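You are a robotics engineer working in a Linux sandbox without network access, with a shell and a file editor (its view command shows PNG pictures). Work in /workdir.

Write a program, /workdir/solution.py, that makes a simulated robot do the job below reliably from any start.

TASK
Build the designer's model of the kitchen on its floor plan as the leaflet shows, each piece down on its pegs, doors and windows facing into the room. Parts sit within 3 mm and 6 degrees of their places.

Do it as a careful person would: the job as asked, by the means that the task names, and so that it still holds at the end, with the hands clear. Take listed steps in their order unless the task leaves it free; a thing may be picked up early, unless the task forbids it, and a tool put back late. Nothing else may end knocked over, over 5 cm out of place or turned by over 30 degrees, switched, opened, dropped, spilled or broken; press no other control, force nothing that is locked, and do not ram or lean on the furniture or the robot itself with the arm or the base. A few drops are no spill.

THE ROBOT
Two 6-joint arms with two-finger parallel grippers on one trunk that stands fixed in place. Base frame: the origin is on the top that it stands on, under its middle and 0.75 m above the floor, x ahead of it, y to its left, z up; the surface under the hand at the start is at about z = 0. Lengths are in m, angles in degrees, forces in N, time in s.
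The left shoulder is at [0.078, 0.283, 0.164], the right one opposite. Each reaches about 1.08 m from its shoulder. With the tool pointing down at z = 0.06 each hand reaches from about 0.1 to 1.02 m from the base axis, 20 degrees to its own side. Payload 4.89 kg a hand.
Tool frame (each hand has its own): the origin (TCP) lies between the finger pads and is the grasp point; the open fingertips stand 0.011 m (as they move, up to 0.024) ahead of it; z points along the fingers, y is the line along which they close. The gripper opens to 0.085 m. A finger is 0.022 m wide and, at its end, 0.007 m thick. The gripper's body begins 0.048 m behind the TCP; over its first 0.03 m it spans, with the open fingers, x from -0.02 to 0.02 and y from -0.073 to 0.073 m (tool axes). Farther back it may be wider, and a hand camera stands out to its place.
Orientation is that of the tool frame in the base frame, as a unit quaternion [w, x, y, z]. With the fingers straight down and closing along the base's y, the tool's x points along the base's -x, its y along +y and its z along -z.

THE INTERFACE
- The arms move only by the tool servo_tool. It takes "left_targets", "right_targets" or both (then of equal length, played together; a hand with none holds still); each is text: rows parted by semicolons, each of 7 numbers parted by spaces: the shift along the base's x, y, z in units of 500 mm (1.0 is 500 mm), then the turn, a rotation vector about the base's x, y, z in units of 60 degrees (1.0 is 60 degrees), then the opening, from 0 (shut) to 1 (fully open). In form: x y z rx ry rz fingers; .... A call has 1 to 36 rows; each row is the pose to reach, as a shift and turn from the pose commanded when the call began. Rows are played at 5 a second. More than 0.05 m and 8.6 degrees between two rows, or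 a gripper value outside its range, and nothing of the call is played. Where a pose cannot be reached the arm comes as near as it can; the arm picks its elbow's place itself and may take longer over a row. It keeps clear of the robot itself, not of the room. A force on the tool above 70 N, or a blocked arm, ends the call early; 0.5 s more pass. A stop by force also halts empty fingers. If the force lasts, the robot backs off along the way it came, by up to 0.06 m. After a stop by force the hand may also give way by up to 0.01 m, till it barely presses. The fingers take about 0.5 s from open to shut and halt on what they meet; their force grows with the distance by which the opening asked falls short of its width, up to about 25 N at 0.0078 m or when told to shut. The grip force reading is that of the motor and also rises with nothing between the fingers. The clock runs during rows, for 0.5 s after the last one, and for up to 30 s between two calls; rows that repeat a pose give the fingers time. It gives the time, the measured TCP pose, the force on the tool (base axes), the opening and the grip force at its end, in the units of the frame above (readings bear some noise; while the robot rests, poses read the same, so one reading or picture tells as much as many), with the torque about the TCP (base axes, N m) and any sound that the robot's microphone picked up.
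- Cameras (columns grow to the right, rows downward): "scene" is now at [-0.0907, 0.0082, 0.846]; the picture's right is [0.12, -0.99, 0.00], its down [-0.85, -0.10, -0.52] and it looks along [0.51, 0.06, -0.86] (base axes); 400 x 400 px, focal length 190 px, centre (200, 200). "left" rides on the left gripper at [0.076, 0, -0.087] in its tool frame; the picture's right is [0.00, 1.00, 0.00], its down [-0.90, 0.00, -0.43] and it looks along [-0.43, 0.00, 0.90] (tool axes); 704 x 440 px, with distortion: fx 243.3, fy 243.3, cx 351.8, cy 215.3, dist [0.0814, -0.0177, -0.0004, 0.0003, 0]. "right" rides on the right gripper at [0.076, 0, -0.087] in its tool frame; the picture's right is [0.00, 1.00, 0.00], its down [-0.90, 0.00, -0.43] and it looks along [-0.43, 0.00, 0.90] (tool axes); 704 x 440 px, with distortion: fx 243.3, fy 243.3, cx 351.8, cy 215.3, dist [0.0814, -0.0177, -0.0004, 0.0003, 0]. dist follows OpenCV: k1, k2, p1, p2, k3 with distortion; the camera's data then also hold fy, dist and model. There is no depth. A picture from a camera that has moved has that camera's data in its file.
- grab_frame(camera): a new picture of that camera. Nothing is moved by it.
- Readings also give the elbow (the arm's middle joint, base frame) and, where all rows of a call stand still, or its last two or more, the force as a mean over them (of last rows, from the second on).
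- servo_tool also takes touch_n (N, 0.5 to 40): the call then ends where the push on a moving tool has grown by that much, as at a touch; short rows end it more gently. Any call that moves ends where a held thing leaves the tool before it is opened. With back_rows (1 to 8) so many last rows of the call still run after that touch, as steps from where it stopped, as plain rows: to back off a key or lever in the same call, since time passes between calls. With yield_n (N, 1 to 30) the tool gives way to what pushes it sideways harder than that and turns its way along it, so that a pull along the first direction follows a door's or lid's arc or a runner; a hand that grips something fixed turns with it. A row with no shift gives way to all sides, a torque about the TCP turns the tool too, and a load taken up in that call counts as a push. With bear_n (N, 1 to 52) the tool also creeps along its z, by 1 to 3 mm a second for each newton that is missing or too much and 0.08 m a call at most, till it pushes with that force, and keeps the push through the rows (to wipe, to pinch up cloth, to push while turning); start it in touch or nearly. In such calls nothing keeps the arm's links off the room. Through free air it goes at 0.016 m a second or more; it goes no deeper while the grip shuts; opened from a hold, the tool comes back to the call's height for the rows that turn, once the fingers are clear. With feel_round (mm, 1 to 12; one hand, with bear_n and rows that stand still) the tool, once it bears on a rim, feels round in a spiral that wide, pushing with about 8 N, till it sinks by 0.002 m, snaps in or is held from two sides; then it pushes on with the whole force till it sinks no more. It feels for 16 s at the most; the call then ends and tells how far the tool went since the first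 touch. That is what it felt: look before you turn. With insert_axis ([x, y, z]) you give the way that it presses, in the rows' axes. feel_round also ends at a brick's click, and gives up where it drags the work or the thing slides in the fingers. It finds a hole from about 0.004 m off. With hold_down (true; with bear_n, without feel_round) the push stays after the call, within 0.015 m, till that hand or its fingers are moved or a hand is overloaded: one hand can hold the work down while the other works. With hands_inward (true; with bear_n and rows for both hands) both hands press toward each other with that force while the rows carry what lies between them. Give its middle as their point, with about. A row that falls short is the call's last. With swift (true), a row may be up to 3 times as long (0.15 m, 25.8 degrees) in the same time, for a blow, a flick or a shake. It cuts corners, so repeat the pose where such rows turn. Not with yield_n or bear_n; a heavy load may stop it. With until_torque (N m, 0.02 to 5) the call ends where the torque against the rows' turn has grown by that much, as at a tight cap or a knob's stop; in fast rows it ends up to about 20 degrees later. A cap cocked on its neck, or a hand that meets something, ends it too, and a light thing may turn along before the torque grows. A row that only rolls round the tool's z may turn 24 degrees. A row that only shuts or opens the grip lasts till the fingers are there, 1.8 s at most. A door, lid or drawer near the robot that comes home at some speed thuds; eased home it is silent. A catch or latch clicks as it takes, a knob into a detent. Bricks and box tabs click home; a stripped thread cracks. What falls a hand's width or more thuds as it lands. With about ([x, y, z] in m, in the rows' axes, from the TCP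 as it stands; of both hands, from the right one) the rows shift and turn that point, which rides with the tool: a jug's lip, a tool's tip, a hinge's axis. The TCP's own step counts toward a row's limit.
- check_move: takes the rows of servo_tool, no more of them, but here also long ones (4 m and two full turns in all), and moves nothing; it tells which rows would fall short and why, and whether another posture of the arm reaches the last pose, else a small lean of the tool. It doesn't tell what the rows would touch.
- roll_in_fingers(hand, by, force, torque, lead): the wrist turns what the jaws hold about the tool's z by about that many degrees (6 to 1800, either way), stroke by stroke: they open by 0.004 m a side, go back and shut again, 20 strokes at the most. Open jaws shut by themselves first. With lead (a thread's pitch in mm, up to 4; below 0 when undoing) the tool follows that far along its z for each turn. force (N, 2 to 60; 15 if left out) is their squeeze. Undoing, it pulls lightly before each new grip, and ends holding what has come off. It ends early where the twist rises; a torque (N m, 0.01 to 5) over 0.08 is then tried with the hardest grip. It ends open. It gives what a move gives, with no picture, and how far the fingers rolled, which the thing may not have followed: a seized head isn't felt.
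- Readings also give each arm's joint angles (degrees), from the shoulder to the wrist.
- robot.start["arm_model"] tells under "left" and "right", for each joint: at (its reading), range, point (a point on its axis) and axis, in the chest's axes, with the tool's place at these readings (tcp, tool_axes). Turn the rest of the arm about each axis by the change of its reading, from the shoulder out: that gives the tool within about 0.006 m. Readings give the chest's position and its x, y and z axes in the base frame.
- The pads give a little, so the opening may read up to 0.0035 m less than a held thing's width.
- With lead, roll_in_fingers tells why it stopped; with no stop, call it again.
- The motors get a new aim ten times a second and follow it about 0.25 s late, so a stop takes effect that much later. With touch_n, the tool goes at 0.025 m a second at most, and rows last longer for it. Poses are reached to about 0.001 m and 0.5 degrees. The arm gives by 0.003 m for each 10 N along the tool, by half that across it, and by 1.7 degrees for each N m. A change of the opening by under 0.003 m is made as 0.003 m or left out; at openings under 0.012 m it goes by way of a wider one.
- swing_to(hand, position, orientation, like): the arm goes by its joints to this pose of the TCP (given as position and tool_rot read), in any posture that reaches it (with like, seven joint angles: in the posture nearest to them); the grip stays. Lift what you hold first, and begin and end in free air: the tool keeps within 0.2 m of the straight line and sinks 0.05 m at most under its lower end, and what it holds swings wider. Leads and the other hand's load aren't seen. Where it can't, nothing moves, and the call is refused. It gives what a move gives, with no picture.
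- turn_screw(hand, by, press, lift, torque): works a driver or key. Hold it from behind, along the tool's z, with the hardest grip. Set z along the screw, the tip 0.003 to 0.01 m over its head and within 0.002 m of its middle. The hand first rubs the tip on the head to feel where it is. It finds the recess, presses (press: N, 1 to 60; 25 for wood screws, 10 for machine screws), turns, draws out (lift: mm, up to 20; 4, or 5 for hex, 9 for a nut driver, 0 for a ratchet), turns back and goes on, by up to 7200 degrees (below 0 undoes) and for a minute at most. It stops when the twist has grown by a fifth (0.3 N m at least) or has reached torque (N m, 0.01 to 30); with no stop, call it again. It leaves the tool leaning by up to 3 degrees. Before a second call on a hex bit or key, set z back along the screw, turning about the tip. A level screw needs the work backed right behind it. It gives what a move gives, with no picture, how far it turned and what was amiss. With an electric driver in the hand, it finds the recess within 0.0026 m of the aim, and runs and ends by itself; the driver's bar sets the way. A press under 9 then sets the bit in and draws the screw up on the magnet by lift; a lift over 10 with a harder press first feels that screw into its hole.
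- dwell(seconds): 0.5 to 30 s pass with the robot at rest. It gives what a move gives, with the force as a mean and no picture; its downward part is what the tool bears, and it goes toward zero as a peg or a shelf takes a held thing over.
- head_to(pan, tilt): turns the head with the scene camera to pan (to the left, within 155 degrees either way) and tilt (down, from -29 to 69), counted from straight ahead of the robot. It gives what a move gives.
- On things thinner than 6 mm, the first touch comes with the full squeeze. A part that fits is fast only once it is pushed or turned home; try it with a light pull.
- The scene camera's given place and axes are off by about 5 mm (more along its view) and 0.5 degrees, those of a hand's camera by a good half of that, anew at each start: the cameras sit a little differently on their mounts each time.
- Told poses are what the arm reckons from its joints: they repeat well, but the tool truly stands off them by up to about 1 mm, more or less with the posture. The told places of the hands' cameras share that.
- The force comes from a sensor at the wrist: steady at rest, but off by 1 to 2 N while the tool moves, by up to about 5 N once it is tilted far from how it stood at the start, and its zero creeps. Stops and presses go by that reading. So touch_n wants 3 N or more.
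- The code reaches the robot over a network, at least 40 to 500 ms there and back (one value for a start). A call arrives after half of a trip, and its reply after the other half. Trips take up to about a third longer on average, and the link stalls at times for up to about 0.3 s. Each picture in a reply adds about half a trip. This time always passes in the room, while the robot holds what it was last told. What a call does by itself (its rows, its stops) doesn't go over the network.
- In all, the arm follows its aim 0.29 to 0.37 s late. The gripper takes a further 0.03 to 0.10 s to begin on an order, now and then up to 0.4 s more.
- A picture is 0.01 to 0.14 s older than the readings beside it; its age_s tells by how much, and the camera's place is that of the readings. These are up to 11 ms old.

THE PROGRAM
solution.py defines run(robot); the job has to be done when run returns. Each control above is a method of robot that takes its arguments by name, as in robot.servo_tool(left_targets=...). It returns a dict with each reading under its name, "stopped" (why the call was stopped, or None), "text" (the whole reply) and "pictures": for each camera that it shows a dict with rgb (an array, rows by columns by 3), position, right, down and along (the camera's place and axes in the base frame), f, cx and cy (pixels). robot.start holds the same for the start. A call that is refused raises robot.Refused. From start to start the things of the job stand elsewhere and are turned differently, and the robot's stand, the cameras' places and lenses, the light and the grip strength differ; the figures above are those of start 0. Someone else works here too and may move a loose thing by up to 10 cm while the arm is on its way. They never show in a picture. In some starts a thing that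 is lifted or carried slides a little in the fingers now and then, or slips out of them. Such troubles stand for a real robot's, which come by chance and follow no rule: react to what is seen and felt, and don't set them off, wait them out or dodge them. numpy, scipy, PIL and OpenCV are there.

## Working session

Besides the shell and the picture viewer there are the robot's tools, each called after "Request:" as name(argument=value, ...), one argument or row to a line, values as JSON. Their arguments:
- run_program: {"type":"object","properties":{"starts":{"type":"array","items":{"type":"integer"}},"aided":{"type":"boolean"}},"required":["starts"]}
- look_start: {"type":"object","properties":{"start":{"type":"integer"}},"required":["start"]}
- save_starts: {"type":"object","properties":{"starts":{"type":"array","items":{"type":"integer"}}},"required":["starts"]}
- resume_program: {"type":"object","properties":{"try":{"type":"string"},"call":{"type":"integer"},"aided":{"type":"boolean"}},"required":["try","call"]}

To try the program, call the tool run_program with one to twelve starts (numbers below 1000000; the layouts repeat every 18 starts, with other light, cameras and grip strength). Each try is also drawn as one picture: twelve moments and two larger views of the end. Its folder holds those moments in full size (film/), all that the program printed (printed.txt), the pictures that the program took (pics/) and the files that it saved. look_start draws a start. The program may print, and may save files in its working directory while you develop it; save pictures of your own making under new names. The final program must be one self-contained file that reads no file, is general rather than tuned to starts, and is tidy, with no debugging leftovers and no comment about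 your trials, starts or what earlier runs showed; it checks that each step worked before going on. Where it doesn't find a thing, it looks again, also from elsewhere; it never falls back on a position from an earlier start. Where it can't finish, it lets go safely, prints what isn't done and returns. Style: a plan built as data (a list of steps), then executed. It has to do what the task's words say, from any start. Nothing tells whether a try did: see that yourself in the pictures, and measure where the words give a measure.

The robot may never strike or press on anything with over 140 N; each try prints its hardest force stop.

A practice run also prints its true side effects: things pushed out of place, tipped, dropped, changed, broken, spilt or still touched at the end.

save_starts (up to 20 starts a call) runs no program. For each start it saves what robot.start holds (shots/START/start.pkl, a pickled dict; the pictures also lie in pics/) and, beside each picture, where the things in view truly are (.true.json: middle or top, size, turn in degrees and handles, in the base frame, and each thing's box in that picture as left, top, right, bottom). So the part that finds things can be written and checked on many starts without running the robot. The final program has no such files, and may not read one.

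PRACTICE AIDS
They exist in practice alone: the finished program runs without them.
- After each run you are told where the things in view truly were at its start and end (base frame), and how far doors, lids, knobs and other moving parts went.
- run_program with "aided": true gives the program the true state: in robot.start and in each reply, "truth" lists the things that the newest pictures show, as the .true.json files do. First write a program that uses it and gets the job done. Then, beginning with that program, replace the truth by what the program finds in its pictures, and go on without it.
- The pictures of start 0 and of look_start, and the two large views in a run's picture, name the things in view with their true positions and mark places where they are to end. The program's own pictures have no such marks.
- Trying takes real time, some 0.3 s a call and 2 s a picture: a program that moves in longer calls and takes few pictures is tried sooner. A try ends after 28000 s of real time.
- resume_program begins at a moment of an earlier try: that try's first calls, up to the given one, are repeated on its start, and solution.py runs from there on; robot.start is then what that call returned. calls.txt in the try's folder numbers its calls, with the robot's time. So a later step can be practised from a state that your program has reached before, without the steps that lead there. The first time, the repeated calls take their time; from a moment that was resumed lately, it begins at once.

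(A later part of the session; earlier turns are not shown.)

```bash
cd /workdir/dev; cat m_kit.py m_floor.py m_face.py m_detect.py
```

```text
# ----------------------------------------------------------------------------
# The kit and the plan, in mm.  The floor plan's frame lies under the plate's middle, with x to the
# right and y to the back wall; a piece's frame lies under its middle and, once built, has those axes.
# ----------------------------------------------------------------------------

PLATE_SPAN, PLATE_TOP, PEG = (-178, 178, -131, 131), 20, 6
NEAR, RIGHT, LEFT = (0, -1, 0), (1, 0, 0), (-1, 0, 0)


def pair(x, y, about=(0, 0)):
    return (about[0] - x, about[1] - y), (about[0] + x, about[1] + y)


def peg_boxes(places, height):
    return Boxes.spanning(*[(x - 2, x + 2, y - 2, y + 2, height, height + PEG) for x, y in places])


def spots(columns, rows, width, height):
    """Marks of one size on a face, as seen from outside: to the right of its middle line, and up."""
    return tuple((x, y, width, height) for x in columns for y in rows)


@dataclass(frozen=True, eq=False)
class Kind:
    """A kind of piece."""
    name: str
    size: tuple
    holes: tuple
    pegs: tuple = ()
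    front: tuple = None      # the side with doors or windows
    marks: tuple = ()        # the dark knobs, seams and panes on that side
    parts: tuple = ()        # its blocks, if it is more than one plain block
    fittings: tuple = ()     # what else stands out from it
    lopsided: bool = False   # it has no front, but its pegs or blocks tell one end from the other
    speckled: bool = None    # whether it is, where that alone tells it from another kind
    round: bool = False
    racked: bool = False     # it comes standing on a peg strip

    def half(self):
        return np.multiply(self.size, MM / 2)

    def middle(self):
        return self.half * Z

    def hole_points(self):
        return np.array([(x, y, 0) for x, y in self.holes]) * MM

    def blocks(self):
        x, y, z = self.size
        return Boxes.spanning(*(self.parts or [(-x / 2, x / 2, -y / 2, y / 2, 0, z)]))

    def solid(self):
        return self.blocks + peg_boxes(self.pegs, self.size[2]) + Boxes.spanning(*self.fittings)

    def outline(self):
        if self.round:
            return Outline.of_drum(self.half[0], (self.size[2] - 1) * MM)
        return Outline.of_blocks(self.blocks, self.solid)

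    @property
    def free_turns(self):
        """The turns about its upright axis that leave it the same."""
        return range(0, 360, 30) if self.round else (0,) if self.front or self.lopsided else (0, 180)


CHEST = Kind("drawer chest", (79, 33, 50), pair(25, 0), pair(25, 0, (0, 7.5)), NEAR,
             spots((-19.7, 19.7), (12, 26.3, 40.6), 8, 2))
FRIDGE = Kind("fridge", (50, 42, 98), pair(14, 0), pair(14, 0), NEAR, ((-14, 60.5, 10, 16), (-4, 51, 1, 94)))
NICHE = Kind("beadboard niche", (79, 18, 27), pair(25, 0), pair(25, 0), NEAR,
             spots(range(-36, 37, 4), (13.5,), 0.5, 27))
CUPBOARD = Kind("fridge cupboard", (50, 42, 32), pair(14, 0), (), NEAR, spots((-4, 4), (5.7,), 2, 2) + ((0, 16, 0.3, 30),))
PANTRY = Kind("pantry", (27, 33, 125), pair(0, 8), ((0, 0),), NEAR, spots((0,), (43.5, 55.5), 2, 2))
CHINA = Kind("china cupboard", (79, 22, 47), pair(25, 0, (0, 2)), (), NEAR,
             spots((-29.6, -9.9, 9.9, 29.6), (23.5,), 13.5, 40))
CROWN = Kind("crown molding", (136, 33, 12), pair(54.5, 0), speckled=False)
KNEE_WALL = Kind("knee wall", (106, 20, 58), pair(35, 0), pair(35, 0))
ISLAND_BASE = Kind("island base", (48, 118, 43), pair(0, 40), pair(0, 40), RIGHT,
                   spots((-38.7, 0, 38.7), (36.6,), 6.5, 2) + spots((-38.7, 0, 38.7), (27.5,), 2, 2))
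SINK_UNIT = Kind("sink unit", (32, 133, 41), pair(0, 45), pair(0, 45), RIGHT,
                 spots((-49.8, -16.6, 16.6, 49.8), (34.8,), 6, 2) + spots((-49.8, -16.6, 16.6, 49.8), (25.7,), 2, 2))
BALUSTRADE = Kind("balustrade", (106, 12, 52), pair(35, 0), lopsided=True,
                  parts=((-41, 53, -6, 6, 43, 51.5), (-53, 53, -7, 7, 0, 9.5), (-53, -41, -6, 6, 9.5, 58)),
                  fittings=((-41, 52, -2, 2, 9.5, 43),))
ISLAND_TOP = Kind("island top", (55, 126, 10), pair(0, 40))
COUNTER = Kind("sink counter", (34, 135, 10), pair(0, 45), pair(0, 7, (-2, 48)), lopsided=True, speckled=True,
               fittings=((-15, -1, -2, 2, 10, 24),))
BIN = Kind("pedal bin", (16, 16, 23), ((0, 0),), round=True)
MICROWAVE = Kind("microwave", (20, 28, 17), pair(0, 7), (), RIGHT,
                 spots((-13.2, 6, 13.2), (8.5,), 1.6, 17) + spots((0,), (1, 16), 28, 2))
ARCH = Kind("arch", (116, 12, 140), pair(48, 0), racked=True,
            parts=((-58, 58, -6, 6, 113, 140), (-58, -38, -6, 6, 0, 113), (38, 58, -6, 6, 0, 113)),
            fittings=((-38, 38, -5.5, 5.5, 100, 113),))
HUTCH_WALL = Kind("hutch wall", (224, 12, 140), pair(85, 0), racked=True)
PATIO_WALL = Kind("patio door wall", (12, 236, 125), pair(0, 90), (), LEFT, spots((-27, 27), (56.5,), 50, 99), racked=True)
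WINDOW_WALL = Kind("window wall", (12, 236, 110), pair(0, 90), (), RIGHT, spots((-75.5, -45.5, -15.5), (80,), 26, 32),
                   racked=True)


@dataclass(frozen=True, eq=False)
class Step:
    """Put a piece of a kind down on its pegs, with its frame at a point of the floor plan's frame."""
    kind: Kind
    at: tuple

    @property
    def pose(self):
        return pose(np.multiply(self.at, MM))

    @property
    def footprint(self):
        (x, y, _), (width, depth, _) = self.at, self.kind.size
        return x - width / 2, x + width / 2, y - depth / 2, y + depth / 2


PLAN = [
    # leaflet step 2
    Step(CHEST, (89.4, 95.3, 20)), Step(FRIDGE, (-6, 90.8, 20)),
    # leaflet step 3
    Step(NICHE, (89.4, 102.8, 70)), Step(CUPBOARD, (-6, 90.8, 118)),
    # leaflet step 4
    Step(PANTRY, (35, 95.3, 20)), Step(CHINA, (89.4, 100.8, 97)), Step(PANTRY, (143.9, 95.3, 20)),
    # leaflet step 5
    Step(CROWN, (89.4, 95.3, 145)),
    # leaflet step 6
    Step(KNEE_WALL, (104.6, -109, 20)), Step(ISLAND_BASE, (-32.8, -55.2, 20)), Step(SINK_UNIT, (-140.6, -51.2, 20)),
    # leaflet step 7
    Step(BALUSTRADE, (104.6, -109, 78)), Step(ISLAND_TOP, (-32.8, -55.2, 63)), Step(COUNTER, (-140.6, -51.2, 61)),
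    # leaflet step 8
    Step(BIN, (-139.8, 61.8, 20)), Step(MICROWAVE, (-142.6, -3.2, 71)),
    # leaflet step 9
    Step(ARCH, (-113.3, 119, 20)), Step(HUTCH_WALL, (59.3, 119, 20)),
    # leaflet step 10
    Step(PATIO_WALL, (165.1, -6, 20)), Step(WINDOW_WALL, (-165.1, -6, 20)),
]


# ----------------------------------------------------------------------------
# The floor plan and the leaflet
# ----------------------------------------------------------------------------

def rectangle(x0, x1, y0, y1, z):
    """The edges of a level rectangle, given in mm, counter-clockwise."""
    corners = np.array([(x0, y0, z), (x1, y0, z), (x1, y1, z), (x0, y1, z)]) * MM
    return list(zip(corners, np.roll(corners, -1, axis=0)))


def plate_outline(footprints):
    inked = [edge for span in footprints for edge in rectangle(*span, PLATE_TOP)]
    return Outline.of(rectangle(*PLATE_SPAN, PLATE_TOP), 4 * MM, RIM) + Outline.of(inked, 4 * MM, INK)


FOOTPRINTS = [step.footprint for step in PLAN if step.at[2] == PLATE_TOP]
LARGE_FOOTPRINTS = [(x0, x1, y0, y1) for x0, x1, y0, y1 in FOOTPRINTS if min(x1 - x0, y1 - y0) > 18 and max(x1 - x0, y1 - y0) > 40]
PLATE_ROUGH, PLATE_FINE = plate_outline(LARGE_FOOTPRINTS), plate_outline(FOOTPRINTS)
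LEAFLET_LEAN = pose((0, 0, 6.5 * MM), turn(60 * X))
LEAFLET_OUTLINE = Outline.of(rectangle(-210, 210, 0, 269, 0), 8 * MM, RIM)
LEAFLET_SOLID = (Boxes.spanning((-211, 211, -2, 271, -8, 1)).at(LEAFLET_LEAN)
                 + Boxes.spanning((-211, 211, -2, 180, 0, 8), (-170, 170, 60, 180, 0, 100)))


def spot_plate(views):
    """The plate's rough pose: where its rim and its large footprints show best."""
    grid = grid_over(-0.05, 0.75, -0.42, 0.42)
    edges, best = edge_field(views, PLATE_TOP * MM, grid), (-np.inf, None)
    for yaw in range(0, 360, 2):
        laid = Turned(edges, grid, yaw)
        scores = sum(sum(laid.sides(*span)) for span in [PLATE_SPAN, *LARGE_FOOTPRINTS])
        if scores.max() > best[0]:
            best = scores.max(), laid.place(*np.unravel_index(scores.argmax(), scores.shape))
    return best[1]


def calibrate(views, floor):
    """The plate's pose and one camera's error on its mount, from views at several yaws."""
    mount, doubts = np.zeros(6), [10 * MM, 10 * MM, 3] + [4 * MM] * 3 + [0.5] * 3
    for outline, radii in (PLATE_ROUGH, (10, 8, 5, 3)), (PLATE_FINE, (2, 1.5, 1.5)):
        def as_seen(values, view):
            return view.camera @ inv(nudged(view.told, mount + values[3:])) @ slid(floor, values)

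        values, _, matches = fit_outline(outline, views, as_seen, doubts, radii)
        floor, mount = slid(floor, values), mount + values[3:]
    return floor, mount, share_hit(matches)


def find_leaflet(views, floor):
    """The pose of the leaflet's lower edge, looked for behind the plate."""
    best = -1, None
    for x, y in itertools.product((-0.04, -0.013, 0.013, 0.04), (0.15, 0.175, 0.2)):
        guess = floor @ pose((x, y, 0))
        values, _, matches = fit_outline(LEAFLET_OUTLINE, views, lambda v, _: slid(guess, v) @ LEAFLET_LEAN,
                                         [0.03, 0.03, 6], (20, 12, 8, 5, 3))
        best = max(best, (share_hit(matches), slid(guess, values)), key=lambda found: found[0])
    return best[1], best[0]


# ----------------------------------------------------------------------------
# Telling a piece's sides apart by its doors, pegs and holes
# ----------------------------------------------------------------------------

FACE_CELL = 0.5 * MM
DARK, TAN = np.array([-1.0, 0, 0]), np.array([1.0, 0, -1])


def band_passed(image, shown):
    """What is left of a face's picture without its shading."""
    weight = shown.astype(np.float32)
    for _ in range(2):
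        blurred, total = (cv2.GaussianBlur(layer.astype(np.float32), (0, 0), 6) for layer in (image * weight, weight))
        image = (image - blurred / np.maximum(total, 1e-3)) * weight
    return image


class Face:
    """One side of a kind of piece, with marks (x, y, width, height in mm about its middle) of a tint."""

    def __init__(self, kind, normal, marks=(), tint=DARK, lift=0.0):
        self.normal, self.tint = np.asarray(normal, float), tint
        up = Y if self.normal[2] else Z
        right = np.cross(up, self.normal)
        xs, ys = (np.arange(MM - abs(way @ kind.half), abs(way @ kind.half) - MM, FACE_CELL) for way in (right, up))
        self.middle = kind.middle + self.normal * (kind.half + lift)
        self.points = self.middle + xs[:, None] * right + ys[:, None, None] * up
        self.inset = np.minimum(abs(right @ kind.half) - np.abs(xs), abs(up @ kind.half) - np.abs(ys)[:, None])
        self.pattern = np.zeros(self.inset.shape, np.float32)
        for x, y, width, height in np.multiply(marks, MM):
            cover_x, cover_y = (np.clip((size / 2 - np.abs(cells - at)) / FACE_CELL + 0.5, 0, min(1, size / FACE_CELL))
                                for cells, at, size in ((xs, x, width), (ys, y, height)))
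            self.pattern = np.maximum(self.pattern, np.outer(cover_y, cover_x))

    def picture(self, frame, view, others):
        """The face as a view shows it, in log colours; which cells show; the cells to a pixel along each axis."""
        points = apply(frame, self.points)
        pixels = view.project(points)
        facing = unit(view.eye - points) @ frame[:3, :3] @ self.normal
        coarse = points[::4, ::4]
        hidden = others.grown(2.5 * MM).hide(view.eye, coarse.reshape(-1, 3)).reshape(coarse.shape[:2])
        shown = view.shows(pixels) & (facing > 0.15) & ~np.kron(hidden, np.ones((4, 4), bool))[:len(points), :points.shape[1]]
        if not shown.any():
            return np.zeros(points.shape), shown, None
        steps = np.stack([np.median(np.gradient(pixels, axis=axis)[shown], axis=0) for axis in (0, 1)], axis=1)
        grain = np.linalg.norm(np.linalg.pinv(steps), axis=1)
        shown &= self.inset > FACE_CELL * 1.5 * grain.max()
        return np.log(np.maximum(view.colours(pixels), 0) + 20), shown, grain

    def evidence(self, frame, view, others):
        """Above zero if the view shows the marks on the face, below if it shows that they aren't there."""
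        colours, shown, grain = self.picture(frame, view, others)
        if shown.sum() < 100:
            return 0.0
        seen = band_passed(ndimage.gaussian_filter(colours @ self.tint, 0.5 * grain), shown)
        expected = band_passed(ndimage.gaussian_filter(self.pattern, grain), shown)
        near = shown & ndimage.maximum_filter(np.abs(expected) > 0.3 * np.abs(expected).max(), 13)
        expected = (expected * near).astype(np.float32)
        agreement = cv2.matchTemplate(np.pad(seen, 3).astype(np.float32), expected, cv2.TM_CCORR).max()
        likeness = agreement / (np.linalg.norm(expected) * np.linalg.norm(seen[near]) + 1e-6)
        clearness = np.clip(np.linalg.norm(expected) / np.sqrt(grain.prod()) - 0.2, 0, 1.5)
        return (likeness - 0.47) * clearness * min(1, near.sum() / grain.prod() / 150)


@functools.lru_cache(maxsize=None)
def marked_faces(kind):
    """A kind's underside with its holes, its top if it has pegs, and its front if it has one."""
    faces = [Face(kind, -Z, [(-x, y, 4.5, 4.5) for x, y in kind.holes])]
    if kind.pegs:
        faces.append(Face(kind, Z, [(x, y, 4, 4) for x, y in kind.pegs], TAN, PEG * MM / 2))
    if kind.front:
        faces.append(Face(kind, kind.front, [(x, y - kind.size[2] / 2, *size) for x, y, *size in kind.marks]))
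    return faces


def lookalikes(piece):
    """The poses that a piece may have, given only the room that it takes."""
    kind = piece.kind
    turns = [np.eye(3)] if len(kind.free_turns) > 1 else [np.eye(3), turn(180 * Z)]
    if piece.tumbled:
        turns += [turn(180 * X) @ first for first in turns]
    return [piece.pose @ pose(kind.middle, axes) @ pose(-kind.middle) for axes in turns]


def telling_faces(piece):
    return marked_faces(piece.kind)[0 if piece.tumbled else -1:]


def face_piece(piece, views, others):
    """Give a piece the likeliest of its lookalike poses, and note whether the views leave a doubt."""
    kind, poses = piece.kind, lookalikes(piece)
    scores = np.zeros(len(poses))
    for view in nearest_views(views, piece.middle, 8) if len(poses) > 1 else ():
        fits = [fit_pose(kind.outline, [view], frame, (MM, MM, MM, 0.1, 0.1, 0.5), (2, 1.5), others) for frame in poses]
        if max(fit.share for fit in fits) > LEAST_SHARE:
            scores += [sum(face.evidence(fit.pose, view, others) for face in telling_faces(piece))
                       + 2 * fit.share * (kind.lopsided and bool(kind.parts)) for fit in fits]
    piece.pose = poses[scores.argmax()]
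    piece.faced = len(poses) == 1 or np.diff(np.sort(scores))[-1] > 0.4
    piece.scores = scores


# ----------------------------------------------------------------------------
# Finding the pieces
# ----------------------------------------------------------------------------

SURE_SHARE, LEAST_SHARE = 0.7, 0.58


@dataclass(eq=False)
class Piece:
    kind: Kind
    pose: np.ndarray
    share: float = 0.0       # how much of its outline the pictures bore out
    tumbled: bool = False    # whether it may have any side up
    faced: bool = False      # whether its pose is known to be the right one of those that look alike

    @property
    def solid(self):
        return self.kind.solid.at(self.pose)

    @property
    def middle(self):
        return apply(self.pose, self.kind.middle)

    @property
    def up(self):
        """The axis of its own that points most nearly up."""
        axis = np.abs(self.pose[2, :3]).argmax()
        return np.sign(self.pose[2, axis]) * np.eye(3)[axis]

    def overlaps(self, solid):
        return self.kind.blocks.at(self.pose).gap(solid) < -2.5 * MM


def solid_of(pieces):
    return sum((piece.solid for piece in pieces), Boxes())


def spot_tops(views, grid, height, width, depth, count):
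    """Likely poses of a level rectangle of a size in mm at a height."""
    edges, found = edge_field(views, height, grid), []
    for yaw in np.arange(0, 180, 2 if max(width, depth) > 100 else 4):
        laid = Turned(edges, grid, yaw)
        sides = laid.sides(-width / 2, width / 2, -depth / 2, depth / 2)
        scores = sum(sides) / 8 + functools.reduce(np.minimum, sides) / 2
        rows, columns = np.nonzero((scores > 0.08) & (scores == cv2.dilate(scores, np.ones((5, 5)))))
        for k in np.argsort(-scores[rows, columns])[:count]:
            found.append((scores[rows[k], columns[k]], laid.place(rows[k], columns[k])))
    kept = []
    for _, place in sorted(found, key=lambda item: -item[0]):
        if len(kept) < count and all(np.linalg.norm(place[:2, 3] - other[:2, 3]) > 8 * MM for other in kept):
            kept.append(place)
    return kept


def guesses(kind, views, grid, level, attitude=np.eye(3), count=30):
    """Where a piece of a kind may be, resting in an attitude on a level."""
    width, depth, height = np.abs(attitude @ kind.size)
    resting = pose((level + height * MM / 2) * Z, attitude) @ pose(-kind.middle)
    return [place @ resting for place in spot_tops(views, grid, level + height * MM, width, depth, count)]


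def nearest_views(views, point, count):
    showing = [view for view in views if view.shows(view.project(point[None]))[0]]
    return sorted(showing, key=lambda view: np.linalg.norm(view.eye - point))[:count]


def is_speckled(piece, views, others):
    face, spreads = Face(piece.kind, Z * np.sign(piece.pose[2, 2] + 0.5)), []
    for view in nearest_views(views, piece.middle, 3):
        colours, shown, _ = face.picture(piece.pose, view, others)
        if shown.mean() > 0.3:
            spreads.append(np.median(np.abs(band_passed(colours.mean(2), shown))[shown]))
    return bool(spreads) and np.median(spreads) > 0.018


def fit_loose(piece, views, others):
    """Move a piece to where the views show it, and rate the fit; only a tumbled one may lean."""
    kind, near = piece.kind, nearest_views(views, piece.middle, 7)
    doubts = np.r_[3 * MM, 3 * MM, 3 * MM, 4, 4, 4] * (1 if piece.tumbled else np.array([1, 1, 1e-3, 1e-3, 1e-3, 1]))
    fit = fit_pose(kind.outline, near, piece.pose, doubts, (5, 3, 2, 1.5)[not piece.tumbled:], others, kind.middle)
    piece.pose, piece.share = fit.pose, fit.share * fit.count / (fit.count + 12)


def choose_pieces(candidates, wanted, views, known):
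    """The candidates that fit best and don't overlap, one for each wanted kind."""
    chosen = []
    for _ in range(3):
        for piece in candidates:
            others = known + solid_of(other for other in chosen if not piece.overlaps(other.solid))
            fit_loose(piece, views, others)
            if piece.kind.speckled is not None and is_speckled(piece, views, others) != piece.kind.speckled:
                piece.share /= 2
        candidates = sorted((piece for piece in candidates if piece.share > 0.4), key=lambda piece: -piece.share)
        chosen, open_kinds = [], list(wanted)
        for piece in candidates:
            if piece.share > LEAST_SHARE and piece.kind in open_kinds and not piece.overlaps(known + solid_of(chosen)):
                chosen.append(piece)
                open_kinds.remove(piece.kind)
    return chosen, [piece for piece in candidates if not piece.overlaps(known + solid_of(chosen))]
```

```bash
cd /workdir/dev; cat m_arm.py m_plan.py m_grip.py m_site.py
```

```text
# ----------------------------------------------------------------------------
# An arm: its moves and its camera
# ----------------------------------------------------------------------------

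ROW_SHIFT, ROW_TURN, MOST_ROWS, ROWS_A_SECOND = 0.045, 8.0, 36, 5
TOUCH = 5.0
PARKS = ((0.44, 0.42, 0.32), (0.46, 0.3, 0.38), (0.34, 0.64, 0.3), (0.44, 0.2, 0.43))


class Trouble(Exception):
    """A step went wrong in a way that a fresh look may mend."""


class Arm:
    def __init__(self, robot, side):
        self.robot, self.side, self.reading = robot, side, robot.start
        self.shoulder = np.add(robot.start["chest position"], robot.start["arm_model"][side]["point"][0])
        self.inward = -np.sign(self.shoulder[1])
        self.aim, self.opening = self.tool, FULL_OPENING
        self.mount = np.zeros(6)
        self.parks = [tool_pose((x, -self.inward * y, z), 0) for x, y, z in PARKS]
        self.other = self.load = None

    @property
    def tool(self):
        w, x, y, z = self.reading[f"{self.side}_tool_rot"]
        return pose(self.reading[f"{self.side}_position"], Rotation.from_quat([x, y, z, w]).as_matrix())

    @property
    def width(self):
        return self.reading[f"{self.side}_width"]

    @property
    def force(self):
        return np.array(self.reading[f"{self.side}_contact_force"])

    @property
    def cargo(self):
        """The solid of what the hand holds, in the tool's frame."""
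        return self.load.piece.kind.solid.at(self.load.hold) if self.load else Boxes()

    def posture(self, tool):
        return posture_for(self.shoulder, tool)

    def body(self, tool=None):
        """The hand and the links at a tool pose, or as they stand now."""
        tool = self.tool if tool is None else tool
        return hand_at(tool, self.width), self.posture(tool).links

    def yaw_and_lean(self, tool):
        """A tool pose as tool_pose takes it, with the yaw counted as the wrist winds."""
        axis = np.cross(-Z, tool[:3, 2])
        lean = unit(axis) * np.degrees(np.arctan2(np.linalg.norm(axis), -tool[2, 2]))
        posture = self.posture(tool)
        about = posture.heading + posture.twist
        return about + wrap(yaw_of(turn(-lean) @ tool[:3, :3] @ DOWN) - about), lean

    def between(self, start, end, shift, angle, eased=False):
        """The poses from start to end in steps of at most that shift and angle."""
        (yaw, lean), (end_yaw, end_lean) = self.yaw_and_lean(start), self.yaw_and_lean(end)
        way = end[:3, 3] - start[:3, 3]
        swing = np.hypot(end_yaw - yaw, np.linalg.norm(end_lean - lean))
        count = int(np.ceil(max(np.linalg.norm(way) / shift, swing / angle, 1)))
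        paces = np.r_[0.35, 0.7, np.ones(max(count - 2, 0)), 0.7, 0.35] if eased and count > 1 else np.ones(count)
        return [tool_pose(start[:3, 3] + part * way, yaw + part * (end_yaw - yaw), lean + part * (end_lean - lean))
                for part in np.cumsum(paces) / paces.sum()]

    def play(self, poses, **options):
        """Play poses as rows; returns why the robot stopped short, or None."""
        while poses:
            turns = [np.linalg.norm(rotvec_of(b @ inv(a))) for a, b in zip([self.aim] + poses, poses)]
            count = min(MOST_ROWS, np.searchsorted(np.cumsum(turns), 170))
            rows = [np.r_[(row[:3, 3] - self.aim[:3, 3]) / 0.5, rotvec_of(row @ inv(self.aim)) / 60,
                          self.opening / FULL_OPENING] for row in poses[:count]]
            text = "; ".join(" ".join(f"{value:.6f}" for value in row) for row in rows)
            self.reading = self.robot.servo_tool(**{f"{self.side}_targets": text}, **options)
            if self.reading["stopped"]:
                self.aim = self.tool
                return self.reading["stopped"]
            self.aim, poses = poses[count - 1], poses[count:]
        return None

    def move(self, end, pace=1.0, **options):
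        """Go straight to a pose through free air.

        The rows count from the commanded pose, which is never told: aim follows it, and is drawn
        toward the readings so that their steady offset drops out but not their scatter.
        """
        for _ in range(2):
            poses = self.between(self.aim, end, pace * ROW_SHIFT, pace * ROW_TURN, eased=True)
            stopped = self.play(poses + [end], **options)
            if stopped:
                raise Trouble(f"the {self.side} arm was {stopped}")
            miss = inv(end) @ self.tool
            if np.linalg.norm(miss[:3, 3]) < 2 * MM and np.linalg.norm(rotvec_of(miss)) < 1:
                self.aim = nudged(end, 0.35 * np.r_[miss[:3, 3], rotvec_of(miss)])
                return
            self.aim = self.tool
        raise Trouble(f"the {self.side} arm fell short")

    def creep(self, end, speed):
        """Go straight to a pose at a speed in m/s, and stop at a touch."""
        self.move(end, speed / ROWS_A_SECOND / ROW_SHIFT, touch_n=TOUCH)

    def set_opening(self, opening):
        self.opening = np.clip(opening, 0, FULL_OPENING)
        self.play([self.aim] * 2)

    def look(self):
        picture = self.robot.grab_frame(camera=self.side)["pictures"][self.side]
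        hand, links = self.body()
        return View(picture, self.mount, [hand[:-2].grown(MM), links, *self.other.body()])

    def look_from(self, tool):
        self.move(tool)
        return self.look()


# ----------------------------------------------------------------------------
# Room to move in: clear poses, ways and places to look from
# ----------------------------------------------------------------------------

BOUNDS = Boxes.spanning((-1000, 1500, -1000, 1000, -100, 0), (-1000, 1500, -1000, -770, 0, 1500),
                        (-1000, 1500, 770, 1000, 0, 1500), (1000, 1500, -1000, 1000, 0, 1500))
TRAVEL_GAP, TIGHT_GAP, LINK_GAP, SELF_GAP, HIGHEST = 14 * MM, 1 * MM, 4 * MM, 22 * MM, 0.46
FINGER_SWEEP = Boxes.spanning((-11, 11, -25, 25, -30, 25), (-11, 11, -42, 42, -30, 20))
SIGHTS = unit(np.array([(-0.33, 0, 1), (-0.12, 0.55, 1), (-0.12, -0.55, 1), (0.05, 0, 1)]))


class Room:
    """What one arm has to keep clear of: with a load (in the tool's frame) at a width, or empty at any width."""

    def __init__(self, arm, things, other_tool=None, load=Boxes(), width=None):
        self.arm, self.things, self.load = arm, things + BOUNDS, load
        self.hand = hand_boxes(round(width / MM)) if len(load) else FINGER_SWEEP + hand_at(pose(), FULL_OPENING)
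        self.other_hand, self.other_links = arm.other.body(other_tool)

    def reaches(self, tool):
        """Whether the arm reaches a pose without its links coming near anything, itself included."""
        posture = self.arm.posture(tool)
        if posture is None or abs(posture.twist) > 170:
            return False
        moving, inner = posture.moving, posture.foot + posture.upper
        hand, load = self.hand.at(tool), self.load.at(tool)
        return (min(inner.gap(posture.wrist), inner.gap(hand)) > SELF_GAP and moving.gap(self.things) > LINK_GAP
                and min(moving.gap(self.other_links), moving.gap(self.other_hand), self.other_links.gap(hand),
                        (hand + load).gap(self.other_hand)) > SELF_GAP
                and (inner + self.other_links).gap(load) > 6 * MM)

    def clear(self, tool, gap=TRAVEL_GAP, load_gap=None):
        """Whether the arm reaches a pose and its hand and load leave a gap to everything there."""
        load_gap = gap if load_gap is None else load_gap
        return (self.hand.at(tool).gap(self.things, gap) >= gap
                and self.load.at(tool).gap(self.things, abs(load_gap)) >= load_gap and self.reaches(tool))

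    def passable(self, start, end, gap=TRAVEL_GAP, load_gap=None):
        if self.arm.posture(start) is None or self.arm.posture(end) is None:
            return False
        poses = self.arm.between(start, end, 12 * MM, 5)
        if not all(self.clear(poses[k], gap, load_gap) for k in np.argsort(np.arange(len(poses)) % 5, kind="stable")):
            return False
        twists = [self.arm.posture(tool).twist for tool in [start] + poses]
        return np.abs(np.diff(twists)).max() < 30

    def above(self, tool):
        """The first clear pose straight above a pose, or None."""
        for rise in np.arange(0, HIGHEST - tool[2, 3], 4 * MM):
            raised = shifted(tool, rise * Z)
            if (self.hand + self.load).at(raised).gap(self.things, TRAVEL_GAP) >= TRAVEL_GAP:
                return raised if self.reaches(raised) else None
        return None

    def plain_way(self, start, goal, lowest):
        """Straight to a goal, or up, across as low as is clear, and down; or None."""
        if min(start[2, 3], goal[2, 3]) >= lowest - MM and self.clear(start) and self.passable(start, goal):
            return [goal]
        for height in np.arange(max(start[2, 3], goal[2, 3], lowest), HIGHEST, 15 * MM):
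            first, last = (shifted(end, (height - end[2, 3]) * Z) for end in (start, goal))
            if self.clear(first) and self.clear(last) and self.passable(first, last):
                upright = all(self.passable(*leg, TIGHT_GAP, -TIGHT_GAP) for leg in ((start, first), (goal, last)))
                return [first, last, goal] if upright else None
        return None

    def escape(self, start):
        """Small steps from a tight corner till the hand gets straight to the open space before the arm; or None."""
        start = self.above(start)
        if start is None:
            return None
        yaw, lean = self.arm.yaw_and_lean(start)
        first, steps = np.r_[start[:3, 3], yaw, lean[:2]], np.array([0.025, 0.025, 0.025, 15, 10, 10])
        hub = np.array([0.36, -0.27 * self.arm.inward, 0.33, np.clip(self.arm.posture(start).twist, -150, 150), 0, 0])
        queue, ways = [(0, (0,) * 6, ())], {(): [start]}
        for _ in range(1200):
            _, node, parent = heapq.heappop(queue)
            at = first + steps * node
            tool = tool_pose(at[:3], at[3], (*at[4:], 0))
            if node not in ways and self.passable(ways[parent][-1], tool):
                ways[node] = ways[parent] + [tool]
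                if self.passable(tool, tool_pose(hub[:3], hub[3])):
                    return ways[node] + [tool_pose(hub[:3], hub[3])]
                for move in (*np.eye(6, dtype=int), *-np.eye(6, dtype=int)):
                    left = np.linalg.norm(((at - hub) / steps + move) * [1, 1, 1, 0.4, 0.4, 0.4])
                    heapq.heappush(queue, (left, tuple(node + move), node))
            if not queue:
                break
        return None

    def way(self, start, goal, lowest=0.0):
        """The corners of a clear way to a goal, or None."""
        if goal is None or not self.reaches(goal):
            return None
        corners = self.plain_way(start, goal, lowest)
        if corners is None:
            out, back = self.escape(start), self.escape(goal)
            if not (out and back and self.passable(out[-1], back[-1])):
                return None
            rest, corners = out[1:] + back[::-1], out[:1]
            while rest:
                skip = next((k for k in range(len(rest) - 1, 0, -1) if self.passable(corners[-1], rest[k])), 0)
                corners, rest = corners + [rest[skip]], rest[skip + 1:]
            corners.append(goal)
        return [corner for corner, before in zip(corners, [start] + corners) if not np.allclose(corner, before, atol=0.2 * MM)]

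    def vantages(self, points, normals, blockers, distances, earlier=()):
        """Clear tool poses for a picture of points that face along normals, the best first.

        Places near the eyes of earlier pictures count for less.
        """
        target, start, options = points.mean(0), self.arm.aim, []
        start_yaw, _ = self.arm.yaw_and_lean(start)
        for distance, height, bearing in itertools.product(distances, (35, 48, 62, 78), range(0, 360, 20)):
            eye = target + distance * turn(bearing * Z) @ turn(-height * Y) @ X
            rays = points - eye
            worth = np.maximum(-(rays * normals).sum(1), 0) / np.linalg.norm(rays, axis=1) ** 3 * ~blockers.hide(eye, points)
            for former in earlier:
                worth *= np.clip(np.linalg.norm(unit(eye - target) - unit(former - target)), 0.05, 1)
            for sight in SIGHTS if worth.any() else ():
                tool = tool_seeing(eye, target, sight)
                if self.arm.posture(tool) is not None:
                    x, y, z = (rays @ tool[:3, :3]).T
                    framed = (np.abs(y) < 1.2 * z) & (-0.75 * z < x) & (x < 0.27 * z)
                    yaw, lean = self.arm.yaw_and_lean(tool)
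                    effort = abs(yaw - start_yaw) / 900 + np.linalg.norm(lean) / 200 + np.linalg.norm(tool[:3, 3] - start[:3, 3]) / 2
                    options.append((worth @ framed / (1 + effort), tool))
        return (tool for merit, tool in sorted(options, key=lambda option: -option[0])
                if merit > 0 and self.clear(tool, 20 * MM))


def tool_seeing(eye, target, sight):
    """The least leaning tool pose whose camera, at the eye, has the target along a line of the tool's frame."""
    wanted, level = unit(target - eye), DOWN @ sight
    yaw = np.degrees(np.arctan2(wanted[1], wanted[0]) - np.arctan2(level[1], level[0]))
    level = turn(yaw * Z) @ level
    tool = tool_pose((0, 0, 0), yaw, unit(np.cross(level, wanted)) * np.degrees(np.arccos(min(1, level @ wanted))))
    return shifted(tool, eye - tool[:3, :3] @ CAMERA_AT)


# ----------------------------------------------------------------------------
# Grips
# ----------------------------------------------------------------------------

WIDEST_GRIP = 0.0795
DEPTHS = np.array([0.5, 1.7, 2.8, 4, 5.4, 6.5, 8, 10, 12.5, 15, 18, 21, 25, 30]) * MM
LEANS = (0, 12, -12, 22, -22, 33, -33, 45, -45, 57, -57)
PAD = np.array([(x, 0, -back) for x in range(-10, 11, 2) for back in range(1, 37, 2)]) * MM
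# How far the open pads stand off the piece, how far the fingers keep from other things, and the cost of that.
SPACINGS = ((8 * MM, 6 * MM, 0.0), (5 * MM, 4 * MM, 0.15), (3 * MM, 2.5 * MM, 0.4))
LEAST_GAP, MOST_LEAN = 1.5 * MM, 61


@dataclass(eq=False)
class Grip:
    """A way to hold a piece, in the piece's frame."""
    tool: np.ndarray
    width: float
    contact: np.ndarray      # the middle of the area that the pads touch
    spread: float            # that area's mean radius

    def merit(self, kind, frames):
        """How good the grip is for a piece that is taken and put down in these poses."""
        leans = np.degrees(np.arccos(np.clip([-frame[2, :3] @ self.tool[:3, 2] for frame in frames], -1, 1)))
        lever = max(np.linalg.norm(frame[:2, :3] @ (self.contact - kind.middle)) for frame in frames)
        strain = 8 * kind.half.prod() * lever / self.spread / 0.003
        merit = min(self.spread, 10 * MM) / (10 * MM) - strain - lever / 0.08 - ((leans / 30) ** 2).sum() / 8
        return merit if leans.max() < MOST_LEAN else -np.inf


@functools.lru_cache(maxsize=None)
def grips_for(kind, up):
    """The grips across a piece that rests with this axis of its own pointing up."""
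    up, grips = np.array(up, float), []
    lows, highs = kind.blocks.middles - kind.blocks.halves, kind.blocks.middles + kind.blocks.halves
    for closing in (*np.eye(3), *-np.eye(3)):
        if closing @ up or 2 * abs(closing @ kind.half) > WIDEST_GRIP:
            continue
        side, axis = np.cross(closing, up), np.abs(closing).argmax()
        reach, height = abs(side @ kind.half), 2 * abs(up @ kind.half)
        offsets = [0] if kind.round and up[2] else np.arange(-(reach // 0.005), reach // 0.005 + 1) * 0.005
        for lean, offset, depth in itertools.product(LEANS, offsets, DEPTHS):
            if depth + 11 * MM * abs(np.sin(np.radians(lean))) > height - LEAST_GAP:
                continue
            along = turn(lean * closing) @ -up
            tips = pose(kind.middle + (height / 2 - depth) * up + offset * side,
                        np.column_stack([np.cross(closing, along), closing, along]))
            points = apply(tips, PAD)
            over = np.delete((points[:, None] > lows) & (points[:, None] < highs), axis, axis=2).all(2)
            if not over.any():
                continue
            low, high = lows[over.any(0), axis].min(), highs[over.any(0), axis].max()
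            touched = points[(over & (lows[:, axis] < low + MM)).any(1) & (over & (highs[:, axis] > high - MM)).any(1)]
            if len(touched) >= 15:
                tips[axis, 3] = (low + high) / 2
                grips.append(Grip(tips @ pose(-fingertip_reach(high - low) * Z), high - low, touched.mean(0),
                                  np.sqrt(touched.var(0).sum())))
    return grips


@dataclass(eq=False)
class Transfer:
    """How a piece gets to a goal: the arm, its grip and openings, and where the other arm waits."""
    arm: Arm
    grip: Grip
    turn: np.ndarray         # which of the piece's equal poses the grip counts from
    goal: np.ndarray
    opening: float
    release: float
    park: np.ndarray


def hand_fits(tool, widths, things):
    """Whether the hand has room at a pose with its fingers at these widths, and on the way straight up."""
    return (all(hand_at(tool, width).gap(things, LEAST_GAP) >= LEAST_GAP for width in widths)
            and all(hand_at(shifted(tool, rise * Z), max(widths)).gap(things, LEAST_GAP) >= LEAST_GAP
                    for rise in np.arange(0.015, 0.15, 0.015)))


def transfers(piece, goals, arms, things, focus, shunned):
    """The ways to move a piece to one of the goals, which differ only in place and yaw; the best first.

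    Of equal ways, that one comes first which ends with the hand's camera nearest to the focus.
    """
    kind, goals, options = piece.kind, np.array(goals), []
    turns = [flat_pose(0, 0, 0, yaw) for yaw in (range(0, 180, 30) if kind.round and piece.up[2] else (0,))]
    around = {margin: things.widened(margin - LEAST_GAP) + BOUNDS for _, margin, _ in SPACINGS}
    parks = {arm: [park for park in arm.other.parks if arm.other.posture(park).moving.gap(things) > LINK_GAP] for arm in arms}
    for grip in grips_for(kind, tuple(piece.up)):
        offsets = np.linalg.norm((goals @ grip.tool @ np.r_[CAMERA_AT, 1])[:, :2] - focus[:2], axis=1)
        merit = grip.merit(kind, (piece.pose, goals[0])) - 0.1 * offsets.min()
        for index, arm, (standoff, margin, cost) in itertools.product(range(len(turns)), arms, SPACINGS):
            if merit > -2 and grip.width + 2 * standoff <= FULL_OPENING + MM:
                options.append((merit - cost - 0.3 * (arm.shoulder[1] * piece.middle[1] < 0), grip, index, arm,
                                min(grip.width + 2 * standoff, FULL_OPENING), margin, tuple(np.argsort(offsets)[:24])))

    @functools.lru_cache(maxsize=None)
    def roomy_goals(grip, release, choices):
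        if hand_at(grip.tool, grip.width)[2:].gap(kind.solid, 2 * MM) < 2 * MM:
            return []
        return [k for k in choices if hand_fits(goals[k] @ grip.tool, (grip.width, release), around[SPACINGS[-1][1]])]

    def works(arm, grip, frame, park):
        tool, laden = frame @ grip.tool, Room(arm, things, park, kind.solid.at(inv(grip.tool)), grip.width)
        return (laden.reaches(tool) and laden.reaches(shifted(tool, 0.035 * Z))
                and Room(arm, things, park).reaches(shifted(tool, 0.055 * Z)))

    @functools.lru_cache(maxsize=None)
    def parks_at_start(arm, grip, index):
        return [park for park in parks[arm] if works(arm, grip, piece.pose @ turns[index], park)]

    for _, grip, index, arm, opening, margin, choices in sorted(options, key=lambda option: -option[0]):
        tool, release = piece.pose @ turns[index] @ grip.tool, min(opening, grip.width + 8 * MM)
        if (arm.posture(tool) is None
                or any(arm is former and np.allclose(tool, spoilt, atol=0.02) for former, spoilt in shunned)
                or not (hand_fits(tool, (grip.width, opening), around[margin]) and roomy_goals(grip, release, choices))):
            continue
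        for k, park in itertools.product(roomy_goals(grip, release, choices), parks_at_start(arm, grip, index)):
            if works(arm, grip, goals[k], park):
                yield Transfer(arm, grip, turns[index], goals[k], opening, release, park)
                break


def tips_toward_upright(piece):
    """The attitudes that one tip of the hand can give a lying piece, those nearest to upright first."""
    def tippable(up, new_up):
        return not up @ new_up and 2 * abs(np.cross(up, new_up) @ piece.kind.half) <= WIDEST_GRIP

    ups = [up for up in (Z, X, -X, Y, -Y) if tippable(piece.up, up)]
    ups.sort(key=lambda up: (not up[2], not tippable(up, Z), abs(up @ piece.kind.half)))
    return [turn(90 * np.cross(up, Z)) for up in ups]


# ----------------------------------------------------------------------------
# What stands on the table
# ----------------------------------------------------------------------------

RACK_TOP = 8 * MM
PLATE = Boxes.spanning((*PLATE_SPAN, 0, PLATE_TOP))
PLATE_PEGS = Boxes.spanning((*PLATE_SPAN, PLATE_TOP, PLATE_TOP + PEG))
TABLE_SPAN = (-0.2, 0.8, -0.66, 0.66)
MOST_VIEWS = 50


@functools.lru_cache(maxsize=None)
def model_outline(built):
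    """The plate, the footprints that are still bare, and the pieces of the steps that are done."""
    bare = [step.footprint for step in PLAN if step.at[2] == PLATE_TOP and step not in built]
    plate = plate_outline(bare)
    plate.solid = PLATE
    return sum((step.kind.outline.at(step.pose) for step in built), plate)


class Site:
    def __init__(self, floor, leaflet, views):
        self.floor, self.leaflet, self.views = floor, LEAFLET_SOLID.at(leaflet), views
        self.racks, self.loose, self.doubtful, self.built = Boxes(), [], [], ()

    @property
    def model(self):
        return model_outline(self.built)

    def sights(self, but=None):
        """What may hide something from a camera."""
        return self.leaflet + self.model.solid.at(self.floor) + solid_of(p for p in self.loose if p is not but)

    def things(self, but=None):
        """What an arm has to keep clear of."""
        return self.sights(but) + self.racks + PLATE_PEGS.at(self.floor) + HEAD_POST

    def missing(self):
        """The kinds of the pieces that are neither built nor known to lie somewhere."""
        kinds = [step.kind for step in PLAN if step not in self.built]
        for piece in self.loose:
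            kinds.remove(piece.kind)
        return kinds

    def on_plate(self, point):
        return PLATE.at(self.floor).distances(point * [1, 1, 0]).min() < 10 * MM

    def detect(self, span, tumbled):
        """Look through the views for the missing pieces in a span of the table."""
        grid, wanted, known, candidates = grid_over(*span), self.missing(), self.sights(), []
        for kind in dict.fromkeys(wanted):
            rests = [(RACK_TOP * kind.racked, np.eye(3))]
            if tumbled:
                rests += itertools.product((0, (PLATE_TOP + 2) * MM), (np.eye(3), turn(90 * X), turn(90 * Y)))
            for index, (level, attitude) in enumerate(rests):
                found = [Piece(kind, frame, tumbled=index > 0) for frame in guesses(kind, self.views, grid, level, attitude)]
                found = [p for p in found if not p.overlaps(known) and (level > RACK_TOP) == self.on_plate(p.middle)]
                candidates += found[:5 if tumbled else 14]
        chosen, self.doubtful = choose_pieces(candidates, wanted, self.views, known)
        self.loose += chosen
        for piece in chosen:
            if piece.kind.racked and not piece.tumbled:
                x, y = (127, 26) if piece.kind.size[0] > piece.kind.size[1] else (26, 127)
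                self.racks += Boxes.spanning((-x, x, -y, y, -RACK_TOP / MM, PEG)).at(piece.pose)

    def note(self, view):
        """Keep a view, and let it sharpen the poses of the loose pieces near it."""
        self.views = self.views[1 - MOST_VIEWS:] + [view]
        for piece in self.loose:
            if np.linalg.norm(piece.middle - view.eye) < 0.27 and nearest_views([view], piece.middle, 1):
                fit_loose(piece, self.views, self.sights(piece))

    def register(self, view, cargo, follow):
        """Move a view's camera to where the model says that it is; with follow, move the model first.

        Returns the move.
        """
        others = cargo.grown(2 * MM) + self.leaflet + solid_of(self.loose)
        fit = fit_pose(self.model, [view], self.floor, (3 * MM, 3 * MM, MM, 0.2, 0.2, 1), (6, 4, 2.5, 1.5, 1.5), others)
        if fit.share < 0.5:
            raise Trouble("the floor plan isn't where it was")
        if follow:
            self.floor = flat_pose(*fit.pose[:2, 3], 0, yaw_of(fit.pose))
        move = self.floor @ inv(fit.pose)
        view.camera = move @ view.camera
        return move

    def free_spots(self, piece, radius):
        """Bare places on the table with that much room round them, the nearest to a piece first."""
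        spots = np.array([(x, y, 0) for x in np.arange(0.2, 0.7, 0.025) for y in np.arange(-0.5, 0.51, 0.025)])
        room = self.things(piece).distances(spots + 10 * MM * Z).min(0)
        spots = spots[room > radius]
        return spots[np.argsort(np.linalg.norm(spots - piece.middle, axis=1))]
```

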